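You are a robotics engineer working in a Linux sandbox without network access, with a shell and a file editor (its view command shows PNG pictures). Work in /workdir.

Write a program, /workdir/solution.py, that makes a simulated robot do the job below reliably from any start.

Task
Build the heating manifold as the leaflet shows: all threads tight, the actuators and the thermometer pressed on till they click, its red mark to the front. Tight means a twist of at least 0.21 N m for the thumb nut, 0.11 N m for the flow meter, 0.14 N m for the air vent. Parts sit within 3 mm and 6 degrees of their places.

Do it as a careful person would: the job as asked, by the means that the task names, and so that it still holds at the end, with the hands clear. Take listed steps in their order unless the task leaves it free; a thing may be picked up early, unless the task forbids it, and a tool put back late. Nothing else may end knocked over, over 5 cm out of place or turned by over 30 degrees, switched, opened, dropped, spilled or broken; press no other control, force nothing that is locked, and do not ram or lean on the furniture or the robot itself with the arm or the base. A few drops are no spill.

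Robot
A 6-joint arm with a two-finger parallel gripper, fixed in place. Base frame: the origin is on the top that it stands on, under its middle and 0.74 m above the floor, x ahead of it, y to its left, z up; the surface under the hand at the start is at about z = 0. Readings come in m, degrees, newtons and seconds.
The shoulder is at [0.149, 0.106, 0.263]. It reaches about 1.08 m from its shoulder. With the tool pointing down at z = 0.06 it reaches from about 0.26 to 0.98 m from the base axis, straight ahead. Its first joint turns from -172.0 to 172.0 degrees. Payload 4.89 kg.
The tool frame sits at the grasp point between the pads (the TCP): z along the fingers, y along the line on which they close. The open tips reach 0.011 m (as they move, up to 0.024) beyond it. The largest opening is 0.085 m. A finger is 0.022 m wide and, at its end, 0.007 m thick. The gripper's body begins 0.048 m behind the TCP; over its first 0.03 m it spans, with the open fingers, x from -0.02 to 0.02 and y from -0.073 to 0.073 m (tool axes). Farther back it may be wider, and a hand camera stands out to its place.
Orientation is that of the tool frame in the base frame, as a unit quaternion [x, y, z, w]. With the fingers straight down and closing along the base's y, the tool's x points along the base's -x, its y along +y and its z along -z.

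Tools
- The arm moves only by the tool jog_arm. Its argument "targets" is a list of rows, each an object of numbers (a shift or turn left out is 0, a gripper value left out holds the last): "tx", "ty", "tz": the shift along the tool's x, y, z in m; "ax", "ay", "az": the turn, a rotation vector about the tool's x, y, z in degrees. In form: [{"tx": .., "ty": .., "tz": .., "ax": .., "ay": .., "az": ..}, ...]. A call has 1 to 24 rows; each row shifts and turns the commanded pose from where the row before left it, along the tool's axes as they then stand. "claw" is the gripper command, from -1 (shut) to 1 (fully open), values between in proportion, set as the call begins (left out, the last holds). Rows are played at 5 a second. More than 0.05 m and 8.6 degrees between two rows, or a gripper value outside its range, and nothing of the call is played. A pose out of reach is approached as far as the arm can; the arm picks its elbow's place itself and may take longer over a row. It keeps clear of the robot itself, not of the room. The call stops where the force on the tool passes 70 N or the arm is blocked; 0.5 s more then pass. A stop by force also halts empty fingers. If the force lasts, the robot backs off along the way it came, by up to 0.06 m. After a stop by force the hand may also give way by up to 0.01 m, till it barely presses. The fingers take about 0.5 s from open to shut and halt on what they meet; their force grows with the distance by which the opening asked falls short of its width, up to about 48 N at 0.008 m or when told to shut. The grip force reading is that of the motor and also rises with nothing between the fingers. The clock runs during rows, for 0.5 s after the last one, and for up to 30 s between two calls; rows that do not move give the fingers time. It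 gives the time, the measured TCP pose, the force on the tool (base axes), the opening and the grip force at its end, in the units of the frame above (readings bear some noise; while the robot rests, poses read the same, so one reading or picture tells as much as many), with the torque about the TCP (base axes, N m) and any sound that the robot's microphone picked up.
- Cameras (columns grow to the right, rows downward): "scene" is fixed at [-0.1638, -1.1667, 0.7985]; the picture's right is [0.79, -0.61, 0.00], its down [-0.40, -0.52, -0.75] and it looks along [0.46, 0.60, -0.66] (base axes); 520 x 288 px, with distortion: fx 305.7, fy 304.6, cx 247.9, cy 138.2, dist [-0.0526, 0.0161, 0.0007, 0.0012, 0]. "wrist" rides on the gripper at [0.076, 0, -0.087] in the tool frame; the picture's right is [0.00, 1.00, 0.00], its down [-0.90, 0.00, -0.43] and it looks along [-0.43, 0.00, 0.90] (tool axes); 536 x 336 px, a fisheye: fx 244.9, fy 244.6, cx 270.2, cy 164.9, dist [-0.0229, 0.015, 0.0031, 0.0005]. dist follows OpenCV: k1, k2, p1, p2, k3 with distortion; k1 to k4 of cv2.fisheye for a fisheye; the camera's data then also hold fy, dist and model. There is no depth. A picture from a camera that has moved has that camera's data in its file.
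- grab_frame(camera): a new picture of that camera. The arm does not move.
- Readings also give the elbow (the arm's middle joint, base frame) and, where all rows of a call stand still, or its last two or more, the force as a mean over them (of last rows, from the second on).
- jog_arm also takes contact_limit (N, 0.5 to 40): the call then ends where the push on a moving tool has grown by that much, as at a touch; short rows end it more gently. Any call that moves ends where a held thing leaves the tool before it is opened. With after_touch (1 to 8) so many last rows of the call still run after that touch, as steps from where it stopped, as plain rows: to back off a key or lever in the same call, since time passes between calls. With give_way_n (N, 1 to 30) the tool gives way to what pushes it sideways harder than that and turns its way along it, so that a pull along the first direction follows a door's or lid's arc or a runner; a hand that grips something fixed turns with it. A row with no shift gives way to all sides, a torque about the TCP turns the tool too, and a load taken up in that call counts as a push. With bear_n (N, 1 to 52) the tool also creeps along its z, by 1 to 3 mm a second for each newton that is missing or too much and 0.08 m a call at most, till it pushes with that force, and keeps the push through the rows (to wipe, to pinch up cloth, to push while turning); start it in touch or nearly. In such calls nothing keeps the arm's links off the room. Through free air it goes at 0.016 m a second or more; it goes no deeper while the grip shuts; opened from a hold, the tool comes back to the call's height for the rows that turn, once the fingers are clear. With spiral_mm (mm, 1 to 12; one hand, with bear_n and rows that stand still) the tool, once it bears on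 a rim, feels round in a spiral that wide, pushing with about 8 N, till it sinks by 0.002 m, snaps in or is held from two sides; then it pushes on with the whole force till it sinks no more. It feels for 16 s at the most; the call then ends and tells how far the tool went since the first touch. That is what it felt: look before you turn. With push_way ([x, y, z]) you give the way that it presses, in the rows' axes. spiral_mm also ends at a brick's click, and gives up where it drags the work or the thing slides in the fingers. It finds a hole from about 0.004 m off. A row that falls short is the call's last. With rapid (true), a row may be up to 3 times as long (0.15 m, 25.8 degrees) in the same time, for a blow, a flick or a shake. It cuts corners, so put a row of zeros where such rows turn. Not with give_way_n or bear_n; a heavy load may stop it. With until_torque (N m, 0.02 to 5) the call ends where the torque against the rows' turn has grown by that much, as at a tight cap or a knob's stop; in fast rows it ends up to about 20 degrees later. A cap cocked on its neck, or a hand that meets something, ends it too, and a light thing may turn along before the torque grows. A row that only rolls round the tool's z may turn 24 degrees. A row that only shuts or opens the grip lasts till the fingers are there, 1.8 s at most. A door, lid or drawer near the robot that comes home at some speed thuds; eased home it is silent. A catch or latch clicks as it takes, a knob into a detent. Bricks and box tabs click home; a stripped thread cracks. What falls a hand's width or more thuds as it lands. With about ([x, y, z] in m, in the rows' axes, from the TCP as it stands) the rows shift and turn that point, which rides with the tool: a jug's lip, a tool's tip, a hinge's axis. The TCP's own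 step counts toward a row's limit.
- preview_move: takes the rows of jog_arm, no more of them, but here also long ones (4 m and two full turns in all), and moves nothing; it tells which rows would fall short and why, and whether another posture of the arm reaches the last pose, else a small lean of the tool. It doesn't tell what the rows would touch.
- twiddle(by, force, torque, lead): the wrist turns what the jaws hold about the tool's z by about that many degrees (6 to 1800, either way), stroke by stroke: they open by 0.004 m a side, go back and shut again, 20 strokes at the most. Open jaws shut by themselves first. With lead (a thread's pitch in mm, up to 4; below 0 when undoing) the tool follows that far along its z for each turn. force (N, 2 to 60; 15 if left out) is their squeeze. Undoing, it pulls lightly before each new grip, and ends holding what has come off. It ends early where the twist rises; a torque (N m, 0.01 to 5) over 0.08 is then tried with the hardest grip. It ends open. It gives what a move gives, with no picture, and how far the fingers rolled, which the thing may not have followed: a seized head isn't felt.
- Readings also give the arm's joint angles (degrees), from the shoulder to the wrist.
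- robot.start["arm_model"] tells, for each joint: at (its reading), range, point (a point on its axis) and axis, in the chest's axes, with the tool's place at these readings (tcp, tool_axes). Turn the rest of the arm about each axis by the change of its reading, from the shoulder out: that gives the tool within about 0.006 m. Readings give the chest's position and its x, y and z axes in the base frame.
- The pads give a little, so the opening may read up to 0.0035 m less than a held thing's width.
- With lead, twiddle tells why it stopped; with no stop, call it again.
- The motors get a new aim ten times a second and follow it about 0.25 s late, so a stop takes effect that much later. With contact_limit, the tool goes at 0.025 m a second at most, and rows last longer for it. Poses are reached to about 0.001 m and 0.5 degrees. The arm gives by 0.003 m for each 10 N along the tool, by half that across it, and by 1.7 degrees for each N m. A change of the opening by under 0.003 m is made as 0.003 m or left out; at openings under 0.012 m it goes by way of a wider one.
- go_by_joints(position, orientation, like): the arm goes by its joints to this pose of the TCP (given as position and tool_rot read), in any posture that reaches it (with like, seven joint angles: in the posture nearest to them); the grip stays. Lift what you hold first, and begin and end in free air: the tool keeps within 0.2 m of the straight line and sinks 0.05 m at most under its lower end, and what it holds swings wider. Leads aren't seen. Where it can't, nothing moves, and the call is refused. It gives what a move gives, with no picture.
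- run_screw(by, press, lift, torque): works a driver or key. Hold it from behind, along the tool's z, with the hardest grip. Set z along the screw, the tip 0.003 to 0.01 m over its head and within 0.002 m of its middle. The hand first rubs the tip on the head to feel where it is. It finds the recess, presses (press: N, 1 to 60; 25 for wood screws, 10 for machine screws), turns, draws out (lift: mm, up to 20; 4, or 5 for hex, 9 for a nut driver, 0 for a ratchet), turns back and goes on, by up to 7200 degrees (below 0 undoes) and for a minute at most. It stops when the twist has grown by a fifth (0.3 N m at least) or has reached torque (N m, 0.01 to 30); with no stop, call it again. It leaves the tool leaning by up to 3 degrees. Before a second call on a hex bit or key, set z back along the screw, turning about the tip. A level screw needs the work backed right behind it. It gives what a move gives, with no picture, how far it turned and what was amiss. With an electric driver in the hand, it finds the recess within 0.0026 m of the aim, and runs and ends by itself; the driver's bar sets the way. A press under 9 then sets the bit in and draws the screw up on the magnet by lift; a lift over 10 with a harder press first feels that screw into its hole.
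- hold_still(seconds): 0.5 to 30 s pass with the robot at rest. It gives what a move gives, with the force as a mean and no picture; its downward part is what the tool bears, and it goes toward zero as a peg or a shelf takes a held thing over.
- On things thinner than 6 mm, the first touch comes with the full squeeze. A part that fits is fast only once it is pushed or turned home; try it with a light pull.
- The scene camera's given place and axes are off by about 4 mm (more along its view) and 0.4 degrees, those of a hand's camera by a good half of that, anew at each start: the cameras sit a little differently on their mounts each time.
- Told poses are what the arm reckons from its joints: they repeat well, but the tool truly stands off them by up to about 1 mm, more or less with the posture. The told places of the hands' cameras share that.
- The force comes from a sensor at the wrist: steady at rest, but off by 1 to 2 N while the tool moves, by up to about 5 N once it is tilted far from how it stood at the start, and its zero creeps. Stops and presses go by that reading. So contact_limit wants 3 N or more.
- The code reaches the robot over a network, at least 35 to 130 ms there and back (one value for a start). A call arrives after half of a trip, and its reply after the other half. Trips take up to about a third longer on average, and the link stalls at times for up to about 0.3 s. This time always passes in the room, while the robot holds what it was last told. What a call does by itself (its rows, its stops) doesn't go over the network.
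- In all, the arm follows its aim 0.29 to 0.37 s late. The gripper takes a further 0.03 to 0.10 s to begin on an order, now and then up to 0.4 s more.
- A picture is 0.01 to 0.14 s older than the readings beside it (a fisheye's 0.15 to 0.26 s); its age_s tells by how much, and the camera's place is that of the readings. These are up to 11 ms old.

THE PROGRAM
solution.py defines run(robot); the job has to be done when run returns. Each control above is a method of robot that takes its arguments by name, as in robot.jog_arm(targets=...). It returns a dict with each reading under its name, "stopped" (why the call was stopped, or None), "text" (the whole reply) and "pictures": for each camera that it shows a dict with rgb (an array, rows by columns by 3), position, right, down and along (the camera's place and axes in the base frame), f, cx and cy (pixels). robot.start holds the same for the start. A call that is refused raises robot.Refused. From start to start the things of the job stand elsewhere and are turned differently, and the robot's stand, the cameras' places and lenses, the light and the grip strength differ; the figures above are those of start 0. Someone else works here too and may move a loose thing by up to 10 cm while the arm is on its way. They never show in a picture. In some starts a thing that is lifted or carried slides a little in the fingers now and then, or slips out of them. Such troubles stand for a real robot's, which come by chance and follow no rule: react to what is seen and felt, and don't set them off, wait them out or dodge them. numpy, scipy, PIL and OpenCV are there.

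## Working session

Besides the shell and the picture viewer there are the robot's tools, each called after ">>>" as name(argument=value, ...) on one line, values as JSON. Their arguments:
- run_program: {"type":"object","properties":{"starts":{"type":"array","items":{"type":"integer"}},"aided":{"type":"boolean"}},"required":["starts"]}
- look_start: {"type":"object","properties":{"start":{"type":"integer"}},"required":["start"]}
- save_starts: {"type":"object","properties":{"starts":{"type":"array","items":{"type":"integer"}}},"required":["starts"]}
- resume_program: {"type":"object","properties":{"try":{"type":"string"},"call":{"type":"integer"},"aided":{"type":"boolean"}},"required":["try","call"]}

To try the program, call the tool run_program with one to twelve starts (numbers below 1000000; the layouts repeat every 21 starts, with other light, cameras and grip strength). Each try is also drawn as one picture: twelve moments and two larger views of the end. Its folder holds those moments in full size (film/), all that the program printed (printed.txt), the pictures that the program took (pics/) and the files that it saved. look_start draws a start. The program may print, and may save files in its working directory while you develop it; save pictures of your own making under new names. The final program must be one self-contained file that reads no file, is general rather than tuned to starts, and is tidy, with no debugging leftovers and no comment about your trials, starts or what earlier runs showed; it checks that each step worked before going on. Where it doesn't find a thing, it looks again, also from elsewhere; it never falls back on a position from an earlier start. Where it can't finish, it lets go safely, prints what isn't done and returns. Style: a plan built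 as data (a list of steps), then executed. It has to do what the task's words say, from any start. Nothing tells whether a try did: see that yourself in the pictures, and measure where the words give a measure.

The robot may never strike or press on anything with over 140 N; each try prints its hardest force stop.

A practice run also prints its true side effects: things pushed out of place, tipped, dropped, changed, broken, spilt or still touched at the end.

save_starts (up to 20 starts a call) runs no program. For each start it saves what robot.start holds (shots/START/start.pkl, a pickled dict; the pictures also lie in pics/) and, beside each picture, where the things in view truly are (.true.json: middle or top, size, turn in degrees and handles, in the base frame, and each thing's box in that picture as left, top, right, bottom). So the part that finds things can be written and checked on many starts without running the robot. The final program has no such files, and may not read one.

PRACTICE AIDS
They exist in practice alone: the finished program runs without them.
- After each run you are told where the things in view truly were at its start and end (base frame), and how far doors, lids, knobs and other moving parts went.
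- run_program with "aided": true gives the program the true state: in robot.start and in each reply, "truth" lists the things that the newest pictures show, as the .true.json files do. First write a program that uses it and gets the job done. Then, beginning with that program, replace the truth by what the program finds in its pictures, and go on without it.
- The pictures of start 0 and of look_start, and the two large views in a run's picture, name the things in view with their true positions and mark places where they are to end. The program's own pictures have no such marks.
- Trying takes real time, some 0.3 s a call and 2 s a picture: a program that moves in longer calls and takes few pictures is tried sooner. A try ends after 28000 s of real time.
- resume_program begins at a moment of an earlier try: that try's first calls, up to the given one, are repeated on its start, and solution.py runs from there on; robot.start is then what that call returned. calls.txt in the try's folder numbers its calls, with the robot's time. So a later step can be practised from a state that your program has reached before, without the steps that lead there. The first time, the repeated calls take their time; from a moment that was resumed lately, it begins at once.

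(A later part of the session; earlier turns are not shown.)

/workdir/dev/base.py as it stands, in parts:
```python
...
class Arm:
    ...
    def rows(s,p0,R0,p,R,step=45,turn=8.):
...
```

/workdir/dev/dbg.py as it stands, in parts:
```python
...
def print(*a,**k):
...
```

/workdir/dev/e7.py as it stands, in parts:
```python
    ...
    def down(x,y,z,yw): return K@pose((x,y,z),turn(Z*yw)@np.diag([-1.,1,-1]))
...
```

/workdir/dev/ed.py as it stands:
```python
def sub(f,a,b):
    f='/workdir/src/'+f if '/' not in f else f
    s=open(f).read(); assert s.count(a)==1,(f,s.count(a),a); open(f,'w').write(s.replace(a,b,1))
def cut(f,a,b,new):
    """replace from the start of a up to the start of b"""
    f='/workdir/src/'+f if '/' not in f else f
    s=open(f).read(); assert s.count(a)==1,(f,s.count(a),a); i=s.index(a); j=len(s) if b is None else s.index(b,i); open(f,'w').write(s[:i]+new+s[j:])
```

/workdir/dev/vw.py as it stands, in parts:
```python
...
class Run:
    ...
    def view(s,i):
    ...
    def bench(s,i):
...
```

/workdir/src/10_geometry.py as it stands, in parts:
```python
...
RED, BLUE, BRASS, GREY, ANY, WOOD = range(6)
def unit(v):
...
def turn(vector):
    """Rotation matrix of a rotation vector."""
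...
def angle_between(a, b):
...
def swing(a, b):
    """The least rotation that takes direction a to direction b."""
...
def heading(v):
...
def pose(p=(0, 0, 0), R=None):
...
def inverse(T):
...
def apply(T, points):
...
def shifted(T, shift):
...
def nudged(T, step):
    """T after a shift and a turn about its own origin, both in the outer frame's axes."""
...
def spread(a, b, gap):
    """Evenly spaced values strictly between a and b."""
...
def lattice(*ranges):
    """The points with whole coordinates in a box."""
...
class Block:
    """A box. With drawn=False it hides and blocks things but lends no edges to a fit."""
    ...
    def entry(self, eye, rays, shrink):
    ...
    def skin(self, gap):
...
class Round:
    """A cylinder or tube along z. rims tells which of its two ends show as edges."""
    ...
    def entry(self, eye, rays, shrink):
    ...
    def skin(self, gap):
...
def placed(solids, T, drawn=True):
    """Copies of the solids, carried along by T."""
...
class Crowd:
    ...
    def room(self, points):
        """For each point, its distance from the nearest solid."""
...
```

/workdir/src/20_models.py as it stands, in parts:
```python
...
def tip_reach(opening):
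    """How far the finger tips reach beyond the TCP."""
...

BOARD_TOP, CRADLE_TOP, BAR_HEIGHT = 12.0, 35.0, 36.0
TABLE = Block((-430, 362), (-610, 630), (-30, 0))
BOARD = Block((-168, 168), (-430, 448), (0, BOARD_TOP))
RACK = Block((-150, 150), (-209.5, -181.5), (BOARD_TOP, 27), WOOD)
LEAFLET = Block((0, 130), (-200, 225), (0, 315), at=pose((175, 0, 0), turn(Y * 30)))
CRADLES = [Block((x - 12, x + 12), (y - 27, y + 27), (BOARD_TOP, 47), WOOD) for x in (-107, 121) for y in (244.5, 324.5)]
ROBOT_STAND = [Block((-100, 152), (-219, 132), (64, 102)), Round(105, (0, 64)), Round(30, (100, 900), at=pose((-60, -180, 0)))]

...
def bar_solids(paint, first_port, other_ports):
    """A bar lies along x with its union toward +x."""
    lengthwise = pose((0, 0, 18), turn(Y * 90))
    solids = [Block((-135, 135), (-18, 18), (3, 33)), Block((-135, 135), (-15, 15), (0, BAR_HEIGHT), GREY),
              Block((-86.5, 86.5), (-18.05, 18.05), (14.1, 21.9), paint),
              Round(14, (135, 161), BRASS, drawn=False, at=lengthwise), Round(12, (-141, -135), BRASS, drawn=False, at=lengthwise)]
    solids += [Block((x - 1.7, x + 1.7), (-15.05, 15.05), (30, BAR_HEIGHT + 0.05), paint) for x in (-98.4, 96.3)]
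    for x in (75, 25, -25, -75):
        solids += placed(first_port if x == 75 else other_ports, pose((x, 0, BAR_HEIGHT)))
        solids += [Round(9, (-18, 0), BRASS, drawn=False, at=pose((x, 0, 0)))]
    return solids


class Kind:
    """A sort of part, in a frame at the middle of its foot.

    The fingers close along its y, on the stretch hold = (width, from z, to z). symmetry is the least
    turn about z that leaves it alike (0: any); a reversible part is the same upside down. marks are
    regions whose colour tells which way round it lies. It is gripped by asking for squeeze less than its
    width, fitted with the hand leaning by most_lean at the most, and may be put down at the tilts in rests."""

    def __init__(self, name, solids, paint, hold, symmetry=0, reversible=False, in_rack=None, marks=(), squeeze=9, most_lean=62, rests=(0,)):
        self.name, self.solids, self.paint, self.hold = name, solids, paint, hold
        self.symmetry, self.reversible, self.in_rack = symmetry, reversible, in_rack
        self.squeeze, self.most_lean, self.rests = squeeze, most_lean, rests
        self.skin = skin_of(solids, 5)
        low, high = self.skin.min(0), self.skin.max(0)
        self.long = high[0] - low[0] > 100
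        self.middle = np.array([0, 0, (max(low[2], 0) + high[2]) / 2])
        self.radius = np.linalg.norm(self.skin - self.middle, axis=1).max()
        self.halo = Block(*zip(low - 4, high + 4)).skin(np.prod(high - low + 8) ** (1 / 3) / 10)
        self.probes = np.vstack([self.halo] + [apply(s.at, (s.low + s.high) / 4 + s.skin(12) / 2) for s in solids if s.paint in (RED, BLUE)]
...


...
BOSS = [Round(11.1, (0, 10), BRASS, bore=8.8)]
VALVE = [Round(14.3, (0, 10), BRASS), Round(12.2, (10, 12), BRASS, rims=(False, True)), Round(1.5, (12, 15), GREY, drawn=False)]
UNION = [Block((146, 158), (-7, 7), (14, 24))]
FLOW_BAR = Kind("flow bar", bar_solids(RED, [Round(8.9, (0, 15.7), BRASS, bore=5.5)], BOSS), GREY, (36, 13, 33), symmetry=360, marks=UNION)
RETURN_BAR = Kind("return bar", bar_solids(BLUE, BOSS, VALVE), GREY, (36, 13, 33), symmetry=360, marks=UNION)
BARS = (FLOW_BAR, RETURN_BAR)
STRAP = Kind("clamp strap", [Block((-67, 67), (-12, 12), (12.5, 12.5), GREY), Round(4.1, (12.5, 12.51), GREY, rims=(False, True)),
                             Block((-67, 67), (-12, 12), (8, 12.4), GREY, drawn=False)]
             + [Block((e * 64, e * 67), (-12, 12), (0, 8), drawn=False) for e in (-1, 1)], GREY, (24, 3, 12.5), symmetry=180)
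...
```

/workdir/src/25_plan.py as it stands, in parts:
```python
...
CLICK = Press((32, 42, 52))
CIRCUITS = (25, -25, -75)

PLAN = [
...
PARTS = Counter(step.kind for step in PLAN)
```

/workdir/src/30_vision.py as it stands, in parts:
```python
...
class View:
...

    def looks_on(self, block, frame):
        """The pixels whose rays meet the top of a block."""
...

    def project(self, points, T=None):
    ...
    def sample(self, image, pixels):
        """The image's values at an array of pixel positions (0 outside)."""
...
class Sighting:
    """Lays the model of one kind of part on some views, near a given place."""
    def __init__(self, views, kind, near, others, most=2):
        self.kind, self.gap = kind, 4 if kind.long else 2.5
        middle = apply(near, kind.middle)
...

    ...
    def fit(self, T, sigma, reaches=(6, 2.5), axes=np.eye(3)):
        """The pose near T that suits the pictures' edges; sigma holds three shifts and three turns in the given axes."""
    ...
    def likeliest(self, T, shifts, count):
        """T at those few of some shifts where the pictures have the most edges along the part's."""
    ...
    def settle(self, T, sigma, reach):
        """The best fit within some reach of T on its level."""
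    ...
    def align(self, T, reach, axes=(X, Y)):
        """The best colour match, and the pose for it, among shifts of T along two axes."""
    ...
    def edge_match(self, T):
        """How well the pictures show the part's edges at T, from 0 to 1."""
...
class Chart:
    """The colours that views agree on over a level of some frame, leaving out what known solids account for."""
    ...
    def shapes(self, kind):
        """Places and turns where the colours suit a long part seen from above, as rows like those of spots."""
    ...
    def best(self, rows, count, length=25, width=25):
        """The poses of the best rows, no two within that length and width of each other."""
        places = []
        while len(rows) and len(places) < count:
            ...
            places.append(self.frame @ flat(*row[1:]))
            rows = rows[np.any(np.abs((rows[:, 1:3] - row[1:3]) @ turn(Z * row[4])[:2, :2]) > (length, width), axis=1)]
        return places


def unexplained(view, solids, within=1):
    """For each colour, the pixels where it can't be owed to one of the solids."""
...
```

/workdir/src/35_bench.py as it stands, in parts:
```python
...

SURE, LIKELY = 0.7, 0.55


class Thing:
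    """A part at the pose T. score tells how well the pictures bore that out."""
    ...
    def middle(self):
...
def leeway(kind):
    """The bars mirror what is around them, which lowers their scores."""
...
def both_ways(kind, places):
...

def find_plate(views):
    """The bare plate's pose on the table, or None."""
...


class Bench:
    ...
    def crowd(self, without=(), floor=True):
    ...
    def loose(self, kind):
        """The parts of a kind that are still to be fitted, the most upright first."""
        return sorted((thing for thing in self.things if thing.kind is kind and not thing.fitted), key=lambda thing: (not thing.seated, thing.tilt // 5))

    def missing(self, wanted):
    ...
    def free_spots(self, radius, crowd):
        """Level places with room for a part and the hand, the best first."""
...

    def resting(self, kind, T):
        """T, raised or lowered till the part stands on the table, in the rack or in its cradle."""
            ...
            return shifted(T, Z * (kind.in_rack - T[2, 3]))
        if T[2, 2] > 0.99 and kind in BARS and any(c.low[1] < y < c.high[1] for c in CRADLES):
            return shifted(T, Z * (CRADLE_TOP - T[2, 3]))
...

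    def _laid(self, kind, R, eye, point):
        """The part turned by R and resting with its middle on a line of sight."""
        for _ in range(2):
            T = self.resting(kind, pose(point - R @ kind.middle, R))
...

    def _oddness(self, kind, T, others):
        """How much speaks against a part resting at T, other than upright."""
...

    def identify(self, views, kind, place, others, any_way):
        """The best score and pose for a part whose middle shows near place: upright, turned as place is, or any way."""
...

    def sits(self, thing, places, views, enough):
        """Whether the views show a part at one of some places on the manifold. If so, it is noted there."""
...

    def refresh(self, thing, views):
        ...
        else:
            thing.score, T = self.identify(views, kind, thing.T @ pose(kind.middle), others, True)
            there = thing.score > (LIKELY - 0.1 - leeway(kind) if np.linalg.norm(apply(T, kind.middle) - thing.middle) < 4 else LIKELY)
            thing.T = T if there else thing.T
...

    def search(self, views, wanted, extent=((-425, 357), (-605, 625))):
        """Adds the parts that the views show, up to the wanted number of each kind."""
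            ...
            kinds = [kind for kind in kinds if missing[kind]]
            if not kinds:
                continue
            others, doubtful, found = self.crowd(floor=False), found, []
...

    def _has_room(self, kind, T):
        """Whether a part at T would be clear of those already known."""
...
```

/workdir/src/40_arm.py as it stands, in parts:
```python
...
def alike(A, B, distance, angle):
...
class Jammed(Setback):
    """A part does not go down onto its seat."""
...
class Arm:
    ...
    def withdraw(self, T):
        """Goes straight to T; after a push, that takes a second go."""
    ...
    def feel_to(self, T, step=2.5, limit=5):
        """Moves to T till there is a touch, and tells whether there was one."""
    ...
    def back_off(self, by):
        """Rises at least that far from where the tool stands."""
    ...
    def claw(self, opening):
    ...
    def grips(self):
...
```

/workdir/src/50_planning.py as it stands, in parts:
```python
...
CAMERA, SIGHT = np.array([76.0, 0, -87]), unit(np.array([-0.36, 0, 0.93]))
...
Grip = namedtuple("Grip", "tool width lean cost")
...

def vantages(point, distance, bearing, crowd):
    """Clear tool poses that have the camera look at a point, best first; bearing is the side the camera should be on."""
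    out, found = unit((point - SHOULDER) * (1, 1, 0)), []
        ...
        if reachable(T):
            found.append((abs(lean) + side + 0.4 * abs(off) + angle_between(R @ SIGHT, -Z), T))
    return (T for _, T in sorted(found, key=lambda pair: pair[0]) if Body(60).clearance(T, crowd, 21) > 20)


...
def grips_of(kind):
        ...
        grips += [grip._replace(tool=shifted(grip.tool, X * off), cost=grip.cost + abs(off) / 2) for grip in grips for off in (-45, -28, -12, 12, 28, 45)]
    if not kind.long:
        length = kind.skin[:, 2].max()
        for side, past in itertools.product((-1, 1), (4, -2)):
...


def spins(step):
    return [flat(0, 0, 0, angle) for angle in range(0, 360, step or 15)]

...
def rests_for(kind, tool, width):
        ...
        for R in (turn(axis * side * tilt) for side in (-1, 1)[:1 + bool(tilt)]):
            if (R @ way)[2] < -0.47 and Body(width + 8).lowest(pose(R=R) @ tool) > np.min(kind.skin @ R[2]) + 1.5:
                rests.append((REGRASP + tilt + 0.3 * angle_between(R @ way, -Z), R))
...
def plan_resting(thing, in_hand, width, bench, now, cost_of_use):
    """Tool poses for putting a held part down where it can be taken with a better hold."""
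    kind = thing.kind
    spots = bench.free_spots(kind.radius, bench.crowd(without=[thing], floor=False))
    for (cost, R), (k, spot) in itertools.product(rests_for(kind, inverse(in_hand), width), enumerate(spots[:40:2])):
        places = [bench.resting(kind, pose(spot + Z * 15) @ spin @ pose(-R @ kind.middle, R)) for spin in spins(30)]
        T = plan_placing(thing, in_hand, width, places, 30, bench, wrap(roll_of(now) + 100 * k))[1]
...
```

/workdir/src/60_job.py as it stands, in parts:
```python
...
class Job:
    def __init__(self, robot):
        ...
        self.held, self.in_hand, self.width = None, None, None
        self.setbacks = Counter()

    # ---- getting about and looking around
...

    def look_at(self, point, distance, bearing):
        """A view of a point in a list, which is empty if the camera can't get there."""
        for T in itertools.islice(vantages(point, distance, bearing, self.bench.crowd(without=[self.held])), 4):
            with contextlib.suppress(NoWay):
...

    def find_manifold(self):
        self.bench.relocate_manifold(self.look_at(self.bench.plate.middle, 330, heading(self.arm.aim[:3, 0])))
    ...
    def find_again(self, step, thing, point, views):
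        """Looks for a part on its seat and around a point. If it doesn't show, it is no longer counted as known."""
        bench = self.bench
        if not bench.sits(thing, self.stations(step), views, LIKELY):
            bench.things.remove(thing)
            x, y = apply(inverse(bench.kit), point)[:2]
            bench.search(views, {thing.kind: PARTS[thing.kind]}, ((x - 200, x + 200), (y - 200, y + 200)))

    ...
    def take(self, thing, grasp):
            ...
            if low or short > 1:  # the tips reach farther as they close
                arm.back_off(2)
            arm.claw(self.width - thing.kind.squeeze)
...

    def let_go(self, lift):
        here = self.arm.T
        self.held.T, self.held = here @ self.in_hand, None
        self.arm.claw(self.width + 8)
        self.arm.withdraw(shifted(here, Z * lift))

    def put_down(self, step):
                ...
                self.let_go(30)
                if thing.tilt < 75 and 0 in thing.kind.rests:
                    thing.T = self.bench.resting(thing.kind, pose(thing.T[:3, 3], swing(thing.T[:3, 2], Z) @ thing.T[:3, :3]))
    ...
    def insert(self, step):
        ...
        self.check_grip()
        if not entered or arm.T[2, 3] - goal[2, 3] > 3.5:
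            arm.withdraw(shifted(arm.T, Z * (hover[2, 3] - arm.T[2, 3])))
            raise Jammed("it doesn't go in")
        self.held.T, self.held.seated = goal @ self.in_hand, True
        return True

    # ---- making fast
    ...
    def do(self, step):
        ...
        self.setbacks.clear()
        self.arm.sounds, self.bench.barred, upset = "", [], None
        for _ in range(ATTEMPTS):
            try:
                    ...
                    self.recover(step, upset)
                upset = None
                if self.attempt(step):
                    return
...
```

View /workdir/v/s0.png

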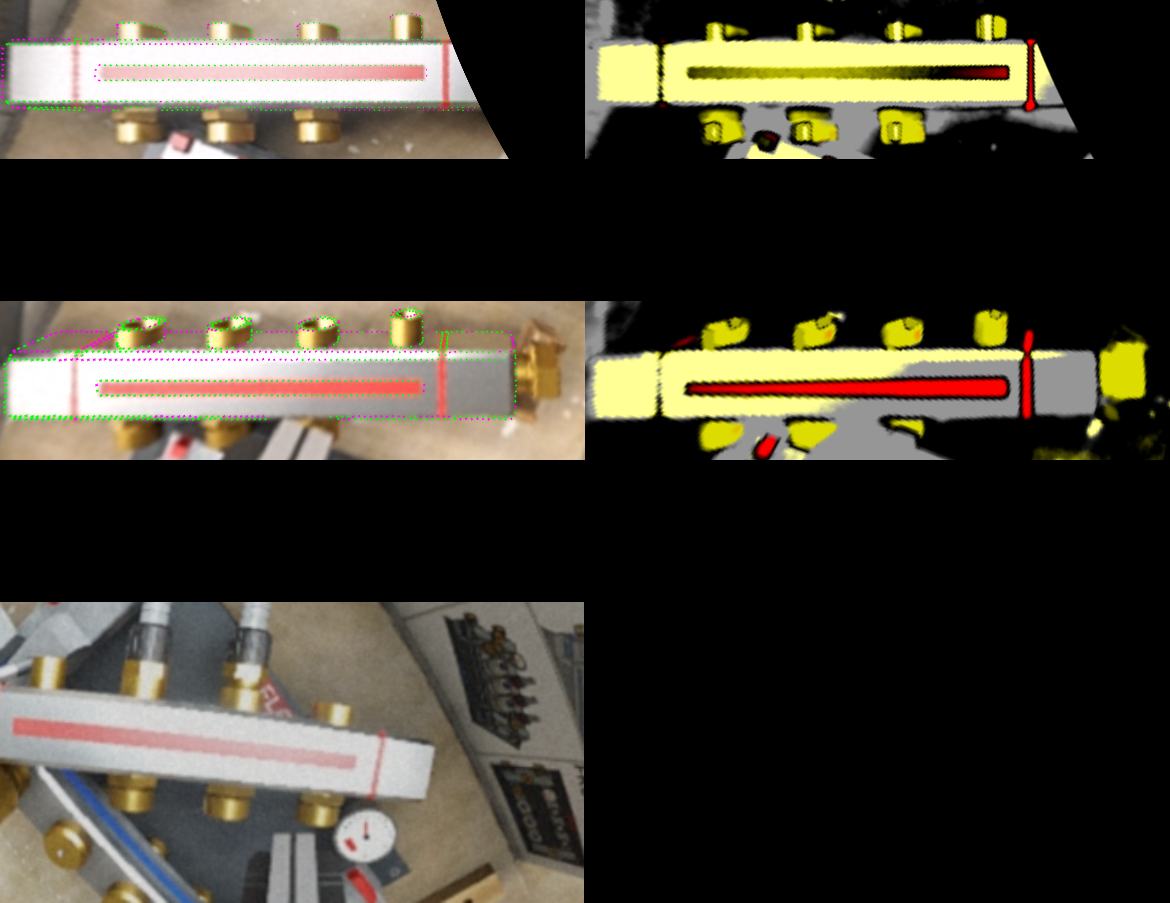

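```bash
cd /workdir/dev; export OMP_NUM_THREADS=1 OPENBLAS_NUM_THREADS=1; cp -r ../src /tmp/src_021; cat > e.py <<'E'
from ed import *
# ---- models
sub('20_models.py','''CRADLES = [Block((x - 12, x + 12), (y - 27, y + 27), (BOARD_TOP, 47), WOOD) for x in (-107, 121) for y in (244.5, 324.5)]
''','''BERTHS = np.array([(7, 244.5, 47), (7, 324.5, 47)])
CRADLES = [Block((x + e * 102, x + e * 126), (y + a, y + b), (BOARD_TOP, top), WOOD)
           for x, y, z in BERTHS for e in (-1, 1) for a, b, top in ((-27, -19, z), (-19, 19, CRADLE_TOP), (19, 27, z))]
''')
cut('20_models.py','''    for x in (75, 25, -25, -75):''','''class Kind''','''    solids += placed(first_port, pose((75, 0, BAR_HEIGHT)))
    for x in CIRCUITS:
        solids += placed(other_ports, pose((x, 0, BAR_HEIGHT))) + placed(OUTLET, pose((x, 0, 0)))
    return solids


''')
sub('20_models.py','''BOARD_TOP, CRADLE_TOP, BAR_HEIGHT = 12.0, 35.0, 36.0
''','''BOARD_TOP, CRADLE_TOP, BAR_HEIGHT = 12.0, 35.0, 36.0
CIRCUITS = (25, -25, -75)
''')
sub('25_plan.py','CIRCUITS = (25, -25, -75)\n','')
sub('20_models.py','''UNION = [''','''OUTLET = [Round(15, (-8, 0), BRASS, drawn=False), Round(13.2, (-18, -8), BRASS, rims=(True, False))]
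UNION = [''')
sub('20_models.py','''FLOW_BAR = Kind("flow bar", bar_solids(RED, [Round(8.9, (0, 15.7), BRASS, bore=5.5)], BOSS), GREY, (36, 13, 33), symmetry=360, marks=UNION)
RETURN_BAR = Kind("return bar", bar_solids(BLUE, BOSS, VALVE), GREY, (36, 13, 33), symmetry=360, marks=UNION)
''','''POCKET = [Round(8.9, (0, 15.7), BRASS, bore=5.5)]
FLOW_BAR = Kind("flow bar", bar_solids(RED, POCKET, BOSS), GREY, (36, 13, 33), symmetry=360, marks=UNION, rests=(0, 35))
RETURN_BAR = Kind("return bar", bar_solids(BLUE, BOSS, VALVE), GREY, (36, 13, 33), symmetry=360, marks=UNION, rests=(0, 35))
''')
# ---- vision
sub('30_vision.py','''    def looks_on(self''','''    def keep_changes(self, earlier, distance):
        """Blanks the colours wherever an earlier view from the same place shows the same."""
        rays = self.rays(np.dstack(np.indices(self.usable.shape)[::-1]))
        old = earlier.sample(earlier.tones, earlier.project(self.eye + distance * rays)).reshape(self.tones.shape)
        off = np.linalg.norm(self.tones - np.clip(self.tones, cv2.erode(old, None), cv2.dilate(old, None)), axis=-1) / (old[..., 0] + self.dimness)
        changed = cv2.morphologyEx(np.float32(cv2.medianBlur(off, 3) > 0.06), cv2.MORPH_CLOSE, np.ones((5, 5)))[..., None]
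        self.paints, self.may_be = self.may_be * changed, self.may_be * changed

    def looks_on(self''')
# ---- bench
cut('35_bench.py','''    def identify(self''','''    def sits(self''','''    def upright(self, sighting, place):
        """The score and pose of a part that stands upright with its middle showing near place."""
        kind, R, spin = sighting.kind, place[:3, :3], 5 * sighting.kind.long
        T = sighting.align(self._laid(kind, swing(R[:, 2], Z) @ R, sighting.views[0].eye, place[:3, 3]), 16)[1]
        T = sighting.fit(self.resting(kind, T), (6, 6, 0, 0, 0, spin), (5, 3))
        T = sighting.settle(self.resting(kind, T), (3, 3, 0, 0, 0, spin), 9)
        T = sighting.fit(self.resting(kind, T), (3, 3, 0, 0, 0, spin), (2.5,))
        in_rack = kind.in_rack and abs(T[2, 3] - kind.in_rack) < 0.1
        return sighting.score(T) + (0.08 if in_rack else 0.02), T

    def identify(self, views, kind, place, others, any_way):
        """The best score and pose for a part whose middle shows near place: upright, turned as place is, or any way."""
        sighting = Sighting(views, kind, place @ pose(-kind.middle), others)
        if not sighting.views:
            return 0.0, place
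        eye, point, R = sighting.views[0].eye, place[:3, 3], place[:3, :3]
        if R[2, 2] > 0.99 and sighting.align(self._laid(kind, R, eye, point), 16)[0] < (0.25 if any_way else 0.5):
            return 0.0, place
        found = [self.upright(sighting, place)]
        level = found[0][1]
        if any_way and not kind.long and not kind.reversible:
            T = sighting.align(self._laid(kind, turn(Y * 180), eye, point), 12)[1]
            T = sighting.fit(self.resting(kind, T), (5, 5, 0, 0, 0, 0), (5, 3, 2.5))
            found.append((sighting.score(T), T))
        if any_way and (found[0][0] > 0.48 or not kind.long or R[2, 2] < 0.99):
            if kind.long:
                turns = [level[:3, :3] @ turn(v) for v in (Y * 6, -Y * 6, X * 15, -X * 15)]
            else:
                turns = [turn(Z * a) @ turn(Y * tilt) for tilt in np.arange(22.5, 91 if kind.reversible else 160, 22.5)
                         for a in spread(0, 360, 30 / math.sin(math.radians(tilt)))]
            point = (point + apply(level, kind.middle)) / 2
            rough = sorted((sighting.align(self._laid(kind, R, eye, point), 10) for R in turns), key=lambda pair: -pair[0])
            for T in [level, place @ pose(-kind.middle)] + [T for match, T in rough[:3 if kind.long else 6] if match > 0.45]:
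                T = sighting.fit(T, (3, 3, 1.5, 6, 6, 6), (5, 3, 2))
                laid = sighting.likeliest(self._laid(kind, T[:3, :3], eye, apply(T, kind.middle)), lattice((-4, 4), (-4, 4), (0, 0)), 1)[0]
                for T in (sighting.fit(T, (3, 3, 1.5, 6, 6, 6), (3, 2)), sighting.fit(laid, (3, 3, 0.3, 6, 6, 6), (3, 2))):
                    found.append((sighting.score(T) - self._oddness(kind, T, others), T))
        score, T = max(found, key=lambda pair: pair[0])
        return score, T @ pose(2 * kind.middle, turn(Y * 180)) if kind.reversible and T[2, 2] < 0 else T

    def tumbled(self, views, kind, place, others):
        """The best score and pose for a long part near place that lies on any side, perhaps propped up."""
        sighting, R, starts = Sighting(views, kind, place @ pose(-kind.middle), others), place[:3, :3], []
        if not sighting.views:
            return 0.0, place
        sighting.gap, shifts = 10, lattice((-8, 8), (-9, 9), (0, 0)) * (3, 2, 0) @ R.T
        for roll in range(0, 360, 45):
            rests = (self._laid(kind, R @ turn(Y * pitch) @ turn(X * roll), sighting.views[0].eye, place[:3, 3]) for pitch in range(-16, 17, 4))
            T = min(rests, key=lambda T: apply(T, kind.middle)[2])
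            starts += [sighting.likeliest(nudged(T, np.r_[0, 0, 0, Z * yaw]), shifts, 1)[0] for yaw in range(-9, 10, 3)]
        fits = [sighting.fit(T, (3, 3, 3, 6, 6, 6), (5, 3)) for T in sorted(starts, key=sighting.edge_match)[-8:]]
        sighting.gap = 4
        T = max((sighting.fit(T, (3, 3, 3, 6, 6, 6), (3, 2)) for T in fits), key=sighting.edge_match)
        return (sighting.score(T) + sighting.edge_match(T)) / 2, T

''')
E
python e.py; cat > a.py <<'E'
from vw import *
R=Run('018_start1')
for idx in ((12,13),(14,15,16,17,18)):
    V=[R.view(i) for i in idx]; b=R.bench(14); K=b.kit; others=b.crowd(floor=False)
    W=[unexplained(v,others.solids,v.looks_on(TABLE,K)) for v in V]
    for z in (70,35):
        c=Chart(V,W,K,((-425,357),(-605,625)),z,4); rows=c.shapes(FLOW_BAR)
        for P in c.best(rows,3,FLOW_BAR.radius):
            t0=time.time(); Q=inverse(K)@P; out=[b.tumbled(V,FLOW_BAR,p,others) for p in both_ways(FLOW_BAR,[P])]
            print(z,np.round(Q[:3,3]),round(heading(Q[:3,0])),['%.2f %s h%.0f %s'%(s,np.round(apply(inverse(K)@T,(10,0,18))),heading(T[:3,0]),np.round(T[2,:3],2)) for s,T in out],'%.1f'%(time.time()-t0))
E
python a.py
```

```text
70 [ 31. 191.  70.] 156 ['0.53 [ 19. 200.  43.] h157 [ 0.07  0.04 -1.  ]', '0.51 [ 38. 191.  41.] h-23 [-0.07 -0.04 -1.  ]'] 6.6
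70 [ 19. 167.  70.] 144 ['0.25 [  4. 176.  74.] h150 [-0.07  0.99 -0.1 ]', '0.34 [ 41. 181.  74.] h-27 [ 0.17  0.01 -0.98]'] 6.3
70 [  3. 143.  70.] -54 ['0.20 [ 22. 157.  82.] h-46 [ 0.33  0.94 -0.01]', '0.22 [ 11. 170.  73.] h135 [-0.3  -0.95  0.01]'] 5.8
35 [ 27. 207.  35.] -30 ['0.47 [ 43. 189.  40.] h-23 [-0.09 -1.    0.02]', '0.35 [ 27. 198.  40.] h156 [ 0.05 -1.   -0.08]'] 5.5
35 [ 11. 187.  35.] -48 ['0.24 [ 17. 179.  65.] h-38 [0.22 0.97 0.01]', '0.26 [  6. 189.  60.] h142 [-0.2  -0.98  0.01]'] 6.1
35 [ 95. 243.  35.] -132 ['0.18 [ 40. 224.  78.] h-123 [-0.03 -0.7  -0.72]', '0.18 [ 77. 226.  71.] h48 [-0.04 -1.   -0.03]'] 3.9
70 [ 43. 211.  70.] -18 ['0.47 [ 44. 187.  37.] h-24 [-0.09 -1.   -0.01]', '0.62 [ 25. 196.  40.] h157 [ 0.08  1.   -0.  ]'] 3.5
70 [ 31. 179.  70.] -30 ['0.34 [ 46. 187.  67.] h-24 [-0.13  0.7  -0.71]', '0.29 [  9. 179.  73.] h157 [ 0.05  0.99 -0.1 ]'] 5.8
70 [ -1. 163.  70.] -174 ['0.27 [  2. 158.  74.] h-177 [ 0.12  0.09 -0.99]', '0.28 [ 17. 163.  67.] h-0 [-0.1   0.65 -0.76]'] 5.2
35 [ 31. 183.  35.] -18 ['0.47 [ 42. 190.  40.] h-23 [-0.08 -1.    0.01]', '0.58 [ 25. 197.  42.] h157 [0.08 1.   0.02]'] 5.2
35 [ 19. 159.  35.] -36 ['0.27 [ 28. 181.  62.] h-31 [0.1  0.99 0.05]', '0.29 [ 12. 186.  69.] h151 [-0.02 -1.    0.02]'] 5.3
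35 [ 31. 211.  35.] 168 ['0.49 [ 20. 202.  49.] h158 [0.04 1.   0.02]', '0.41 [ 38. 195.  48.] h-22 [-0.03 -1.    0.02]'] 3.4
```

```bash
cd /workdir/dev; export OMP_NUM_THREADS=1 OPENBLAS_NUM_THREADS=1; cat > e.py <<'E'
from ed import *
cut('35_bench.py','''        fits = [sighting.fit(T, (3, 3, 3, 6, 6, 6), (5, 3)) for T in sorted''','''    def sits(self''','''        T = max((sighting.fit(T, (3, 3, 3, 6, 6, 6), (5, 3)) for T in sorted(starts, key=sighting.edge_match)[-8:]), key=sighting.edge_match)
        sighting.gap, centre = 4, pose((kind.solids[0].low + kind.solids[0].high) / 2)
        alikes = [T @ centre @ pose(R=turn(Z * yaw) @ turn(X * roll)) @ inverse(centre) for yaw in (0, 180) for roll in range(0, 360, 90)]
        fits = [sighting.fit(sighting.likeliest(T, lattice((-20, 20), (0, 0), (0, 0)) @ T[:3, :3].T, 1)[0], (3, 3, 3, 6, 6, 6), (5, 3, 2)) for T in alikes]
        return max((((sighting.score(T) + 2 * sighting.edge_match(T)) / 3, T) for T in fits), key=lambda pair: pair[0])

''')
E
python e.py; sed -i 's/for p in both_ways(FLOW_BAR,\[P\])/for p in [P]/' a.py; python a.py
```

```text
70 [ 31. 191.  70.] 156 ['0.56 [ 24. 197.  41.] h157 [0.09 1.   0.02]'] 3.5
70 [ 19. 167.  70.] 144 ['0.30 [ 23. 191.  73.] h-27 [ 0.06 -0.07 -1.  ]'] 3.5
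70 [  3. 143.  70.] -54 ['0.27 [ -3. 168.  81.] h135 [-0.28  0.03 -0.96]'] 3.3
35 [ 27. 207.  35.] -30 ['0.56 [ 24. 197.  41.] h157 [0.09 1.   0.02]'] 3.2
35 [ 11. 187.  35.] -48 ['0.28 [  1. 191.  62.] h142 [-0.23  0.01 -0.97]'] 3.3
35 [ 95. 243.  35.] -132 ['0.18 [ 40. 224.  77.] h-123 [-0.03 -0.7  -0.71]'] 2.1
70 [ 43. 211.  70.] -18 ['0.60 [ 25. 196.  40.] h157 [ 0.08  1.   -0.  ]'] 1.9
70 [ 31. 179.  70.] -30 ['0.35 [ 46. 187.  67.] h-24 [-0.12 -0.74 -0.67]'] 3.2
70 [ -1. 163.  70.] -174 ['0.27 [ 25. 161.  71.] h180 [ 0.08 -0.64  0.77]'] 3.2
35 [ 31. 183.  35.] -18 ['0.58 [ 25. 197.  42.] h157 [0.08 1.   0.02]'] 3.0
35 [ 19. 159.  35.] -36 ['0.27 [ 11. 171.  80.] h137 [-0.2  -0.61  0.77]'] 2.8
35 [ 31. 211.  35.] 168 ['0.48 [ 17. 204.  51.] h157 [ 0.07 -1.   -0.03]'] 1.9
```

```bash
cd /workdir/dev; export OMP_NUM_THREADS=1 OPENBLAS_NUM_THREADS=1; cat > e.py <<'E'
from ed import *
cut('35_bench.py','''    def upright(self''','''    def sits(self''','''    def upright(self, sighting, place, least=0.5):
        """The score and pose of a part that stands upright with its middle showing near place."""
        kind, R, spin = sighting.kind, place[:3, :3], 5 * sighting.kind.long
        match, T = sighting.align(self._laid(sighting, swing(R[:, 2], Z) @ R, place[:3, 3]), 16)
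        if match < least:
            return 0.0, T
        T = sighting.fit(self.resting(kind, T), (6, 6, 0, 0, 0, spin), (5, 3))
        T = sighting.settle(self.resting(kind, T), (3, 3, 0, 0, 0, spin), 9)
        T = sighting.fit(self.resting(kind, T), (3, 3, 0, 0, 0, spin), (2.5,))
        in_rack = kind.in_rack and abs(T[2, 3] - kind.in_rack) < 0.1
        return sighting.score(T) + (0.08 if in_rack else 0.02), T

    def any_way(self, sighting, place):
        """As upright, for a part that may also be tilted, turned as place is or, if it is small, lie any way up."""
        kind, (score, level) = sighting.kind, self.upright(sighting, place, 0.25)
        found, point = [(score, level)], place[:3, 3]
        if score <= 0.48 * kind.long:
            return score, level
        if not kind.long and not kind.reversible:
            T = sighting.align(self._laid(sighting, turn(Y * 180), point), 12)[1]
            T = sighting.fit(self.resting(kind, T), (5, 5, 0, 0, 0, 0), (5, 3, 2.5))
            found.append((sighting.score(T), T))
        if kind.long:
            turns = [level[:3, :3] @ turn(v * side) for v in (Y * 6, Y * 14, X * 15, X * 35) for side in (-1, 1)]
        else:
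            turns = [turn(Z * a) @ turn(Y * tilt) for tilt in np.arange(22.5, 91 if kind.reversible else 160, 22.5)
                     for a in spread(0, 360, 30 / math.sin(math.radians(tilt)))]
        point = (point + apply(level, kind.middle)) / 2
        rough = sorted((sighting.align(self._laid(sighting, R, point), 10) for R in turns), key=lambda pair: -pair[0])
        for T in [level, place @ pose(-kind.middle)] + [T for match, T in rough[:4 if kind.long else 6] if match > 0.45]:
            T = sighting.fit(T, ALL_FREE, (5, 3, 2))
            laid = sighting.likeliest(self._laid(sighting, T[:3, :3], apply(T, kind.middle)), lattice((-4, 4), (-4, 4), (0, 0)), 1)[0]
            for T in (sighting.fit(T, ALL_FREE, (3, 2)), sighting.fit(laid, (3, 3, 0.3, 6, 6, 6), (3, 2))):
                found.append((sighting.score(T) - self._oddness(kind, T, sighting.others), T))
        score, T = max(found, key=lambda pair: pair[0])
        return score, T @ pose(2 * kind.middle, turn(Y * 180)) if kind.reversible and T[2, 2] < 0 else T

    def tumbled(self, sighting, place):
        """As upright, for a bar that may lie on any of its sides, perhaps propped up. Its edges count more than its colours."""
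        kind, R = sighting.kind, turn(Z * heading(place[:3, 0]))
        starts, shifts = [place @ pose(-kind.middle)], lattice((-8, 8), (-9, 9), (0, 0)) * (3, 2, 0) @ R.T
        for roll in range(0, 360, 45):
            rests = (self._laid(sighting, R @ turn(Y * pitch) @ turn(X * roll), place[:3, 3]) for pitch in range(-16, 17, 4))
            T = min(rests, key=lambda T: apply(T, kind.middle)[2])
            starts += [sighting.likeliest(nudged(T, np.r_[0, 0, 0, Z * yaw]), shifts, 1)[0] for yaw in range(-9, 10, 3)]
        T = max((sighting.fit(T, ALL_FREE, (5, 3)) for T in sorted(starts, key=sighting.edge_match)[-8:]), key=sighting.edge_match)
        axis, shifts = pose(Z * BAR_HEIGHT / 2), np.arange(-20, 21)[:, None] * T[:3, 0]
        alikes = [T @ axis @ pose(R=turn(Z * yaw) @ turn(X * roll)) @ inverse(axis) for yaw in (0, 180) for roll in range(0, 360, 90)]
        T = max((sighting.fit(sighting.likeliest(T, shifts, 1)[0], ALL_FREE, (5, 3, 2)) for T in alikes), key=sighting.edge_match)
        return (sighting.score(T) + sighting.edge_match(T)) / 2, T

''')
sub('35_bench.py','''    def _laid(self, kind, R, eye, point):
        """The part turned by R and resting with its middle on a line of sight."""
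''','''    def _laid(self, sighting, R, point):
        """The part turned by R and resting with its middle on the line of sight through a point."""
        kind, eye = sighting.kind, sighting.views[0].eye
''')
sub('35_bench.py','SURE, LIKELY = 0.7, 0.55\n','SURE, LIKELY = 0.7, 0.55\nALL_FREE = (3, 3, 1.5, 6, 6, 6)\n')
sub('35_bench.py','''def find_plate(''','''def examine(method, views, kind, place, others):
    """The score and pose that a method of Bench finds for a part near place."""
    sighting = Sighting(views, kind, place @ pose(-kind.middle), others)
    return method(sighting, place) if sighting.views else (0.0, place)


def find_plate(''')
sub('35_bench.py','''            thing.score, T = self.identify(views, kind, thing.T @ pose(kind.middle), others, True)
''','''            method = self.tumbled if kind in BARS and thing.tilt > 5 else self.any_way
            thing.score, T = examine(method, views, kind, thing.T @ pose(kind.middle), others)
''')
cut('35_bench.py','''    def search(self''','''    def _has_room''','''    def search(self, views, wanted, extent=((-425, 357), (-605, 625)), on_manifold=False):
        """Adds the parts that the views show, up to the wanted number of each kind."""
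        small, found = [kind for kind in wanted if not kind.long], []
        for kinds, method, enough, levels in ((BARS, self.any_way, SURE, (70, 35)), (BARS, self.tumbled, LIKELY, (70, 35)),
                                              ((STRAP,), self.any_way, LIKELY, (20,)),
                                              (small, self.upright, SURE, (20, 45)), (small, self.any_way, LIKELY, (20, 45))):
            missing = self.missing(wanted)
            kinds = [kind for kind in kinds if missing[kind]]
            if not kinds:
                continue
            others, doubtful, found = self.crowd(floor=False), found, []
            weights = [unexplained(view, [] if on_manifold else others.solids, view.looks_on(TABLE, self.kit)) for view in views]
            charts = [Chart(views, weights, self.kit, extent, z, 4) for z in ((35, 95) if on_manifold else levels)]
            for kind in kinds:
                if kind.long:
                    places = sum((chart.best(chart.shapes(kind), missing[kind] + 2, kind.radius) for chart in charts), [])
                    places = places if method == self.tumbled else both_ways(kind, places)
                else:
                    count = sum(missing[other] for other in kinds if other.paint == kind.paint) + (14 if method == self.upright else 3)
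                    places = charts[0].best(np.vstack([chart.spots(kind.paint) for chart in charts]), count)
                places += [T @ pose(kind.middle) for score, T, other in doubtful
                           if other is kind and score > LIKELY - leeway(kind) and self._has_room(kind, T)][:missing[kind]]
                found += [examine(method, views, kind, place, others) + (kind,) for place in places]
            found.sort(key=lambda entry: -entry[0])
            for score, T, kind in found:
                if score > enough - leeway(kind) and self.missing(wanted)[kind] and self._has_room(kind, T):
                    self.things.append(Thing(kind, T, score))

''')
sub('30_vision.py','self.kind, self.gap = kind, 4 if kind.long else 2.5','self.kind, self.others, self.gap = kind, others, 4 if kind.long else 2.5')
sub('30_vision.py','''no two within that length and width of each other."""''','''no two within that length and width of each other at about one height."""''')
sub('30_vision.py','''np.abs((rows[:, 1:3] - row[1:3]) @ turn(Z * row[4])[:2, :2]) > (length, width), axis=1)]''','''np.abs((rows[:, 1:4] - row[1:4]) @ turn(Z * row[4])) > (length, width, 40), axis=1)]''')
sub('35_bench.py','''        """The parts of a kind that are still to be fitted, the most upright first."""
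        return sorted((thing for thing in self.things if thing.kind is kind and not thing.fitted), key=lambda thing: (not thing.seated, thing.tilt // 5))
''','''        """The parts of a kind that are still to be fitted: first those on the manifold, then the most upright."""
        things = [thing for thing in self.things if thing.kind is kind and not thing.fitted]
        return sorted(things, key=lambda thing: (not thing.seated, thing.middle[2] < 70, thing.tilt // 5))
''')
sub('35_bench.py','any(c.low[1] < y < c.high[1] for c in CRADLES)','np.abs(BERTHS[:, 1] - y).min() < 27')
# ---- planning
cut('50_planning.py','''    if not kind.long:
        length = kind''','''def spins''','''    if kind is not STRAP:  # lying down, it may be taken end to end; a bar from an outlet to the port over it
        for off, side, past in itertools.product((-25, 25) if kind.long else (0,), (-1, 1), (4, -2)):
            way, zs = Y if kind.long else X, kind.skin[np.abs(kind.skin[:, 0] - off) < 22, 2]
            tip = np.array([off, 0, (zs.min() + zs.max()) / 2]) + way * past
            tool = pose(tip - way * tip_reach(np.ptp(zs)), np.array([np.cross(side * Z, way), side * Z, way]).T)
            grips.append(Grip(tool, np.ptp(zs), 90, 125 - past))
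    return grips


''')
sub('50_planning.py','''> np.min(kind.skin @ R[2]) + 1.5:''','''> np.min(kind.skin @ R[2]) + (-10 if kind in BARS else 1.5):''')
sub('50_planning.py','''    kind = thing.kind
    spots = bench.free_spots(kind.radius, bench.crowd(without=[thing], floor=False))
''','''    kind, others = thing.kind, bench.crowd(without=[thing], floor=False)
    spots = bench.free_berths(others) if kind in BARS else bench.free_spots(kind.radius, others)[:40:2]
''')
sub('50_planning.py','''enumerate(spots[:40:2])):
        places = [bench.resting(kind, pose(spot + Z * 15) @ spin @ pose(-R @ kind.middle, R)) for spin in spins(30)]''','''enumerate(spots)):
        frames = [pose(spot + Z * 15, bench.kit[:3, :3]) @ spin for spin in spins(180 if kind in BARS else 30)]
        places = [bench.resting(kind, frame @ pose(-R @ kind.middle, R)) for frame in frames]''')
sub('35_bench.py','''    def resting(self''','''    def free_berths(self, crowd):
        """The middles of the empty cradles."""
        spots = apply(self.kit, BERTHS)
        return spots[crowd.room(spots) > 20]

    def resting(self''')
sub('50_planning.py','''def vantages(point, distance, bearing, crowd):
    """Clear tool poses that have the camera look at a point, best first; bearing is the side the camera should be on."""''','''def vantages(point, distance, bearing, plumb, crowd):
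    """Clear tool poses that have the camera look at a point, best first.

    bearing is the side the camera should be on, and plumb how much it matters that it looks straight down."""''')
sub('50_planning.py','0.4 * abs(off) + angle_between(R @ SIGHT, -Z), T))','0.4 * abs(off) + plumb * angle_between(R @ SIGHT, -Z), T))')
# ---- job
sub('60_job.py','def look_at(self, point, distance, bearing):','def look_at(self, point, distance, bearing, plumb=1):')
sub('60_job.py','vantages(point, distance, bearing, self.bench','vantages(point, distance, bearing, plumb, self.bench')
sub('60_job.py','''        self.setbacks = Counter()
''','''        self.setbacks, self.before = Counter(), []
''')
sub('60_job.py','''    def find_manifold(self):''','''    def overview(self):
        """A view of the whole manifold, always from the same place."""
        return self.look_at(apply(self.bench.kit, Z * 50), 290, heading(self.bench.kit[:3, 0]), plumb=3)

    def changes(self):
        """An overview that shows only what has changed since the step began."""
        return [view.without(old, 280) for old in self.before for view in self.overview() if alike(view.T, old.T, 3, 2)]

    def find_manifold(self):''')
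sub('60_job.py','''        """Looks for a part on its seat and around a point. If it doesn't show, it is no longer counted as known."""
        bench = self.bench
''','''        """Looks for a part on its seat, on the manifold and around a point. If it doesn't show, it is no longer counted as known."""
        bench, wanted = self.bench, {thing.kind: PARTS[thing.kind]}
''')
sub('60_job.py','''            bench.search(views, {thing.kind: PARTS[thing.kind]}, ((x - 200, x + 200), (y - 200, y + 200)))''','''            if thing.kind not in BARS:
                bench.search(self.changes(), wanted, ((-130, 130), (-200, 200)), on_manifold=True)
            bench.search(views, wanted, ((x - 200, x + 200), (y - 200, y + 200)))''')
sub('60_job.py','''        self.arm.sounds, self.bench.barred, upset = "", [], None
''','''        self.arm.sounds, self.bench.barred, self.before, upset = "", [], None, None
''')
sub('60_job.py','''                upset = None
                if self.attempt''','''                upset, self.before = None, self.before or self.overview()
                if self.attempt''')
sub('60_job.py','''self.bench.barred, self.before, upset = "", [], None, None''','''self.bench.barred, self.before, upset = "", [], [], None''')
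sub('35_bench.py','''            if not kinds:
                continue''','''            if not (kinds and views):
                continue''')
sub('30_vision.py','''    def keep_changes(self, earlier, distance):
        """Blanks the colours wherever an earlier view from the same place shows the same."""''','''    def without(self, earlier, distance):
        """This view with its colours blanked wherever an earlier one from the same place shows the same."""''')
sub('30_vision.py','''        self.paints, self.may_be = self.may_be * changed, self.may_be * changed
''','''        view = copy.copy(self)
        view.paints = view.may_be = self.may_be * changed
        return view
''')
sub('60_job.py','arm.back_off(2)','arm.back_off(1)')
sub('60_job.py','''        self.held.T, self.held = here @ self.in_hand, None
        self.arm.claw(self.width + 8)
        self.arm.withdraw(shifted(here, Z * lift))''','''        self.held.T, self.held = here @ self.in_hand, None
        self.arm.claw(self.width + 8)
        self.arm.withdraw(shifted(here, lift * unit(Z - here[2, 1] * here[:3, 1])))''')
sub('60_job.py','''    def let_go(self, lift):
''','''    def let_go(self, lift):
        """Opens the fingers and draws them up along the faces that they held."""
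''')
sub('60_job.py','if thing.tilt < 75 and 0 in thing.kind.rests:','if thing.tilt < 75 and 0 in thing.kind.rests and thing.kind not in BARS:')
sub('60_job.py','''        if not entered or arm.T[2, 3] - goal[2, 3] > 3.5:
            arm.withdraw(shifted(arm.T, Z * (hover[2, 3] - arm.T[2, 3])))
            raise Jammed("it doesn't go in")
''','''        if not entered or arm.T[2, 3] - goal[2, 3] > 3.5:
            above = shifted(arm.T, Z * (hover[2, 3] - arm.T[2, 3]))
            if entered or not arm.feel_to(above, limit=20):  # a thread that has caught holds it back
                arm.withdraw(above)
                raise Jammed("it doesn't go in")
''')
E
python e.py; grep -n "identify" *.py ../src/*.py | cut -c1-120; cat t9.py t10.py | cut -c1-240
```

```text
e.py:68:sub('35_bench.py','''            thing.score, T = self.identify(views, kind, thing.T @ pose(kind.middle), others
t3.py:3:old=Bench.identify
t3.py:8:Bench.identify=idf
t7.py:10:        sc,Q=b.identify([v],k,flat(*c,t['yaw']+90),b.crowd(floor=False),t['tilt']>0)
from sets import *
from multiprocessing import Pool
S=survey_sets()
def one(name):
    f,K,T=S[name]; V=f(); t1=time.process_time(); b=Bench(K); b.search(V,WANT)
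    mins=' '.join('%s %.2f'%(k.name.replace(' ','')[:5],min([t.score for t in b.things if t.kind is k]+[1])) for k in WANT)
    return '%s %.0fs %d %s\n    %s  || %s'%(name,time.process_time()-t1,len(b.things),[k.name for k in b.missing(WANT).elements()],mins," | ".join(x for x in report(b,T) if not(x[-2:] in("d0","d1","d2") or " t0" in x[-3:])) if '-v' in sys.a
if __name__=='__main__':
    cv2.setNumThreads(1)
    with Pool(2) as p:
        for x in p.imap(one,[a for a in sys.argv[1:] if a in S] or list(S)): print(x,flush=True)
# refresh regression over recorded approach views: t10.py run names...
from vw import *
def truth_of(r,kind,T):
    mid=apply(T,(10,0,16.9) if kind in BARS else kind.middle); c=[t for t in r['truth'] if t['name']==kind.name]
    t=min(c,key=lambda t:np.linalg.norm(np.array(t['centre'])*1000-mid)) if c else None
    return (None,None) if t is None or np.linalg.norm(np.array(t['centre'])*1000-mid)>25 else (np.array(t['centre'])*1000-mid,t['tilt'])
if __name__=='__main__':
  stats={}; t0=time.time()
  for n in sys.argv[1:]:
    R=Run(n); out=[]
    for i,r in enumerate(R.recs):
        if r['who']!='fetch>approach' or R.recs[i-1]['who'].startswith('fetch>approach'): continue
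        b=R.bench(i); th=R.target(i,b); T0=th.T; ok=b.refresh(th,[R.view(i)]); e,tilt=truth_of(r,th.kind,th.T)
        if e is None: e,tilt=(T0-th.T)[:3,3],th.tilt
        d=np.linalg.norm(e[:2]); stats.setdefault(th.kind.name,[]).append((d,th.score))
        if not ok or d>1.6 or abs(min(tilt,180-tilt)-min(th.tilt,180-th.tilt))>5: out.append('%d %s %s %.2f %s t%.0f/%.0f'%(i,th.kind.name[:6],ok,th.score,np.round(e,1),th.tilt,tilt))
    print(n,' | '.join(out))
  print(' | '.join('%s %.2f %.2f/%.2f'%(k[:6],np.median(np.array(v)[:,0]),np.median(np.array(v)[:,1]),np.min(np.array(v)[:,1])) for k,v in stats.items()),'%.0f s'%(time.time()-t0))
```

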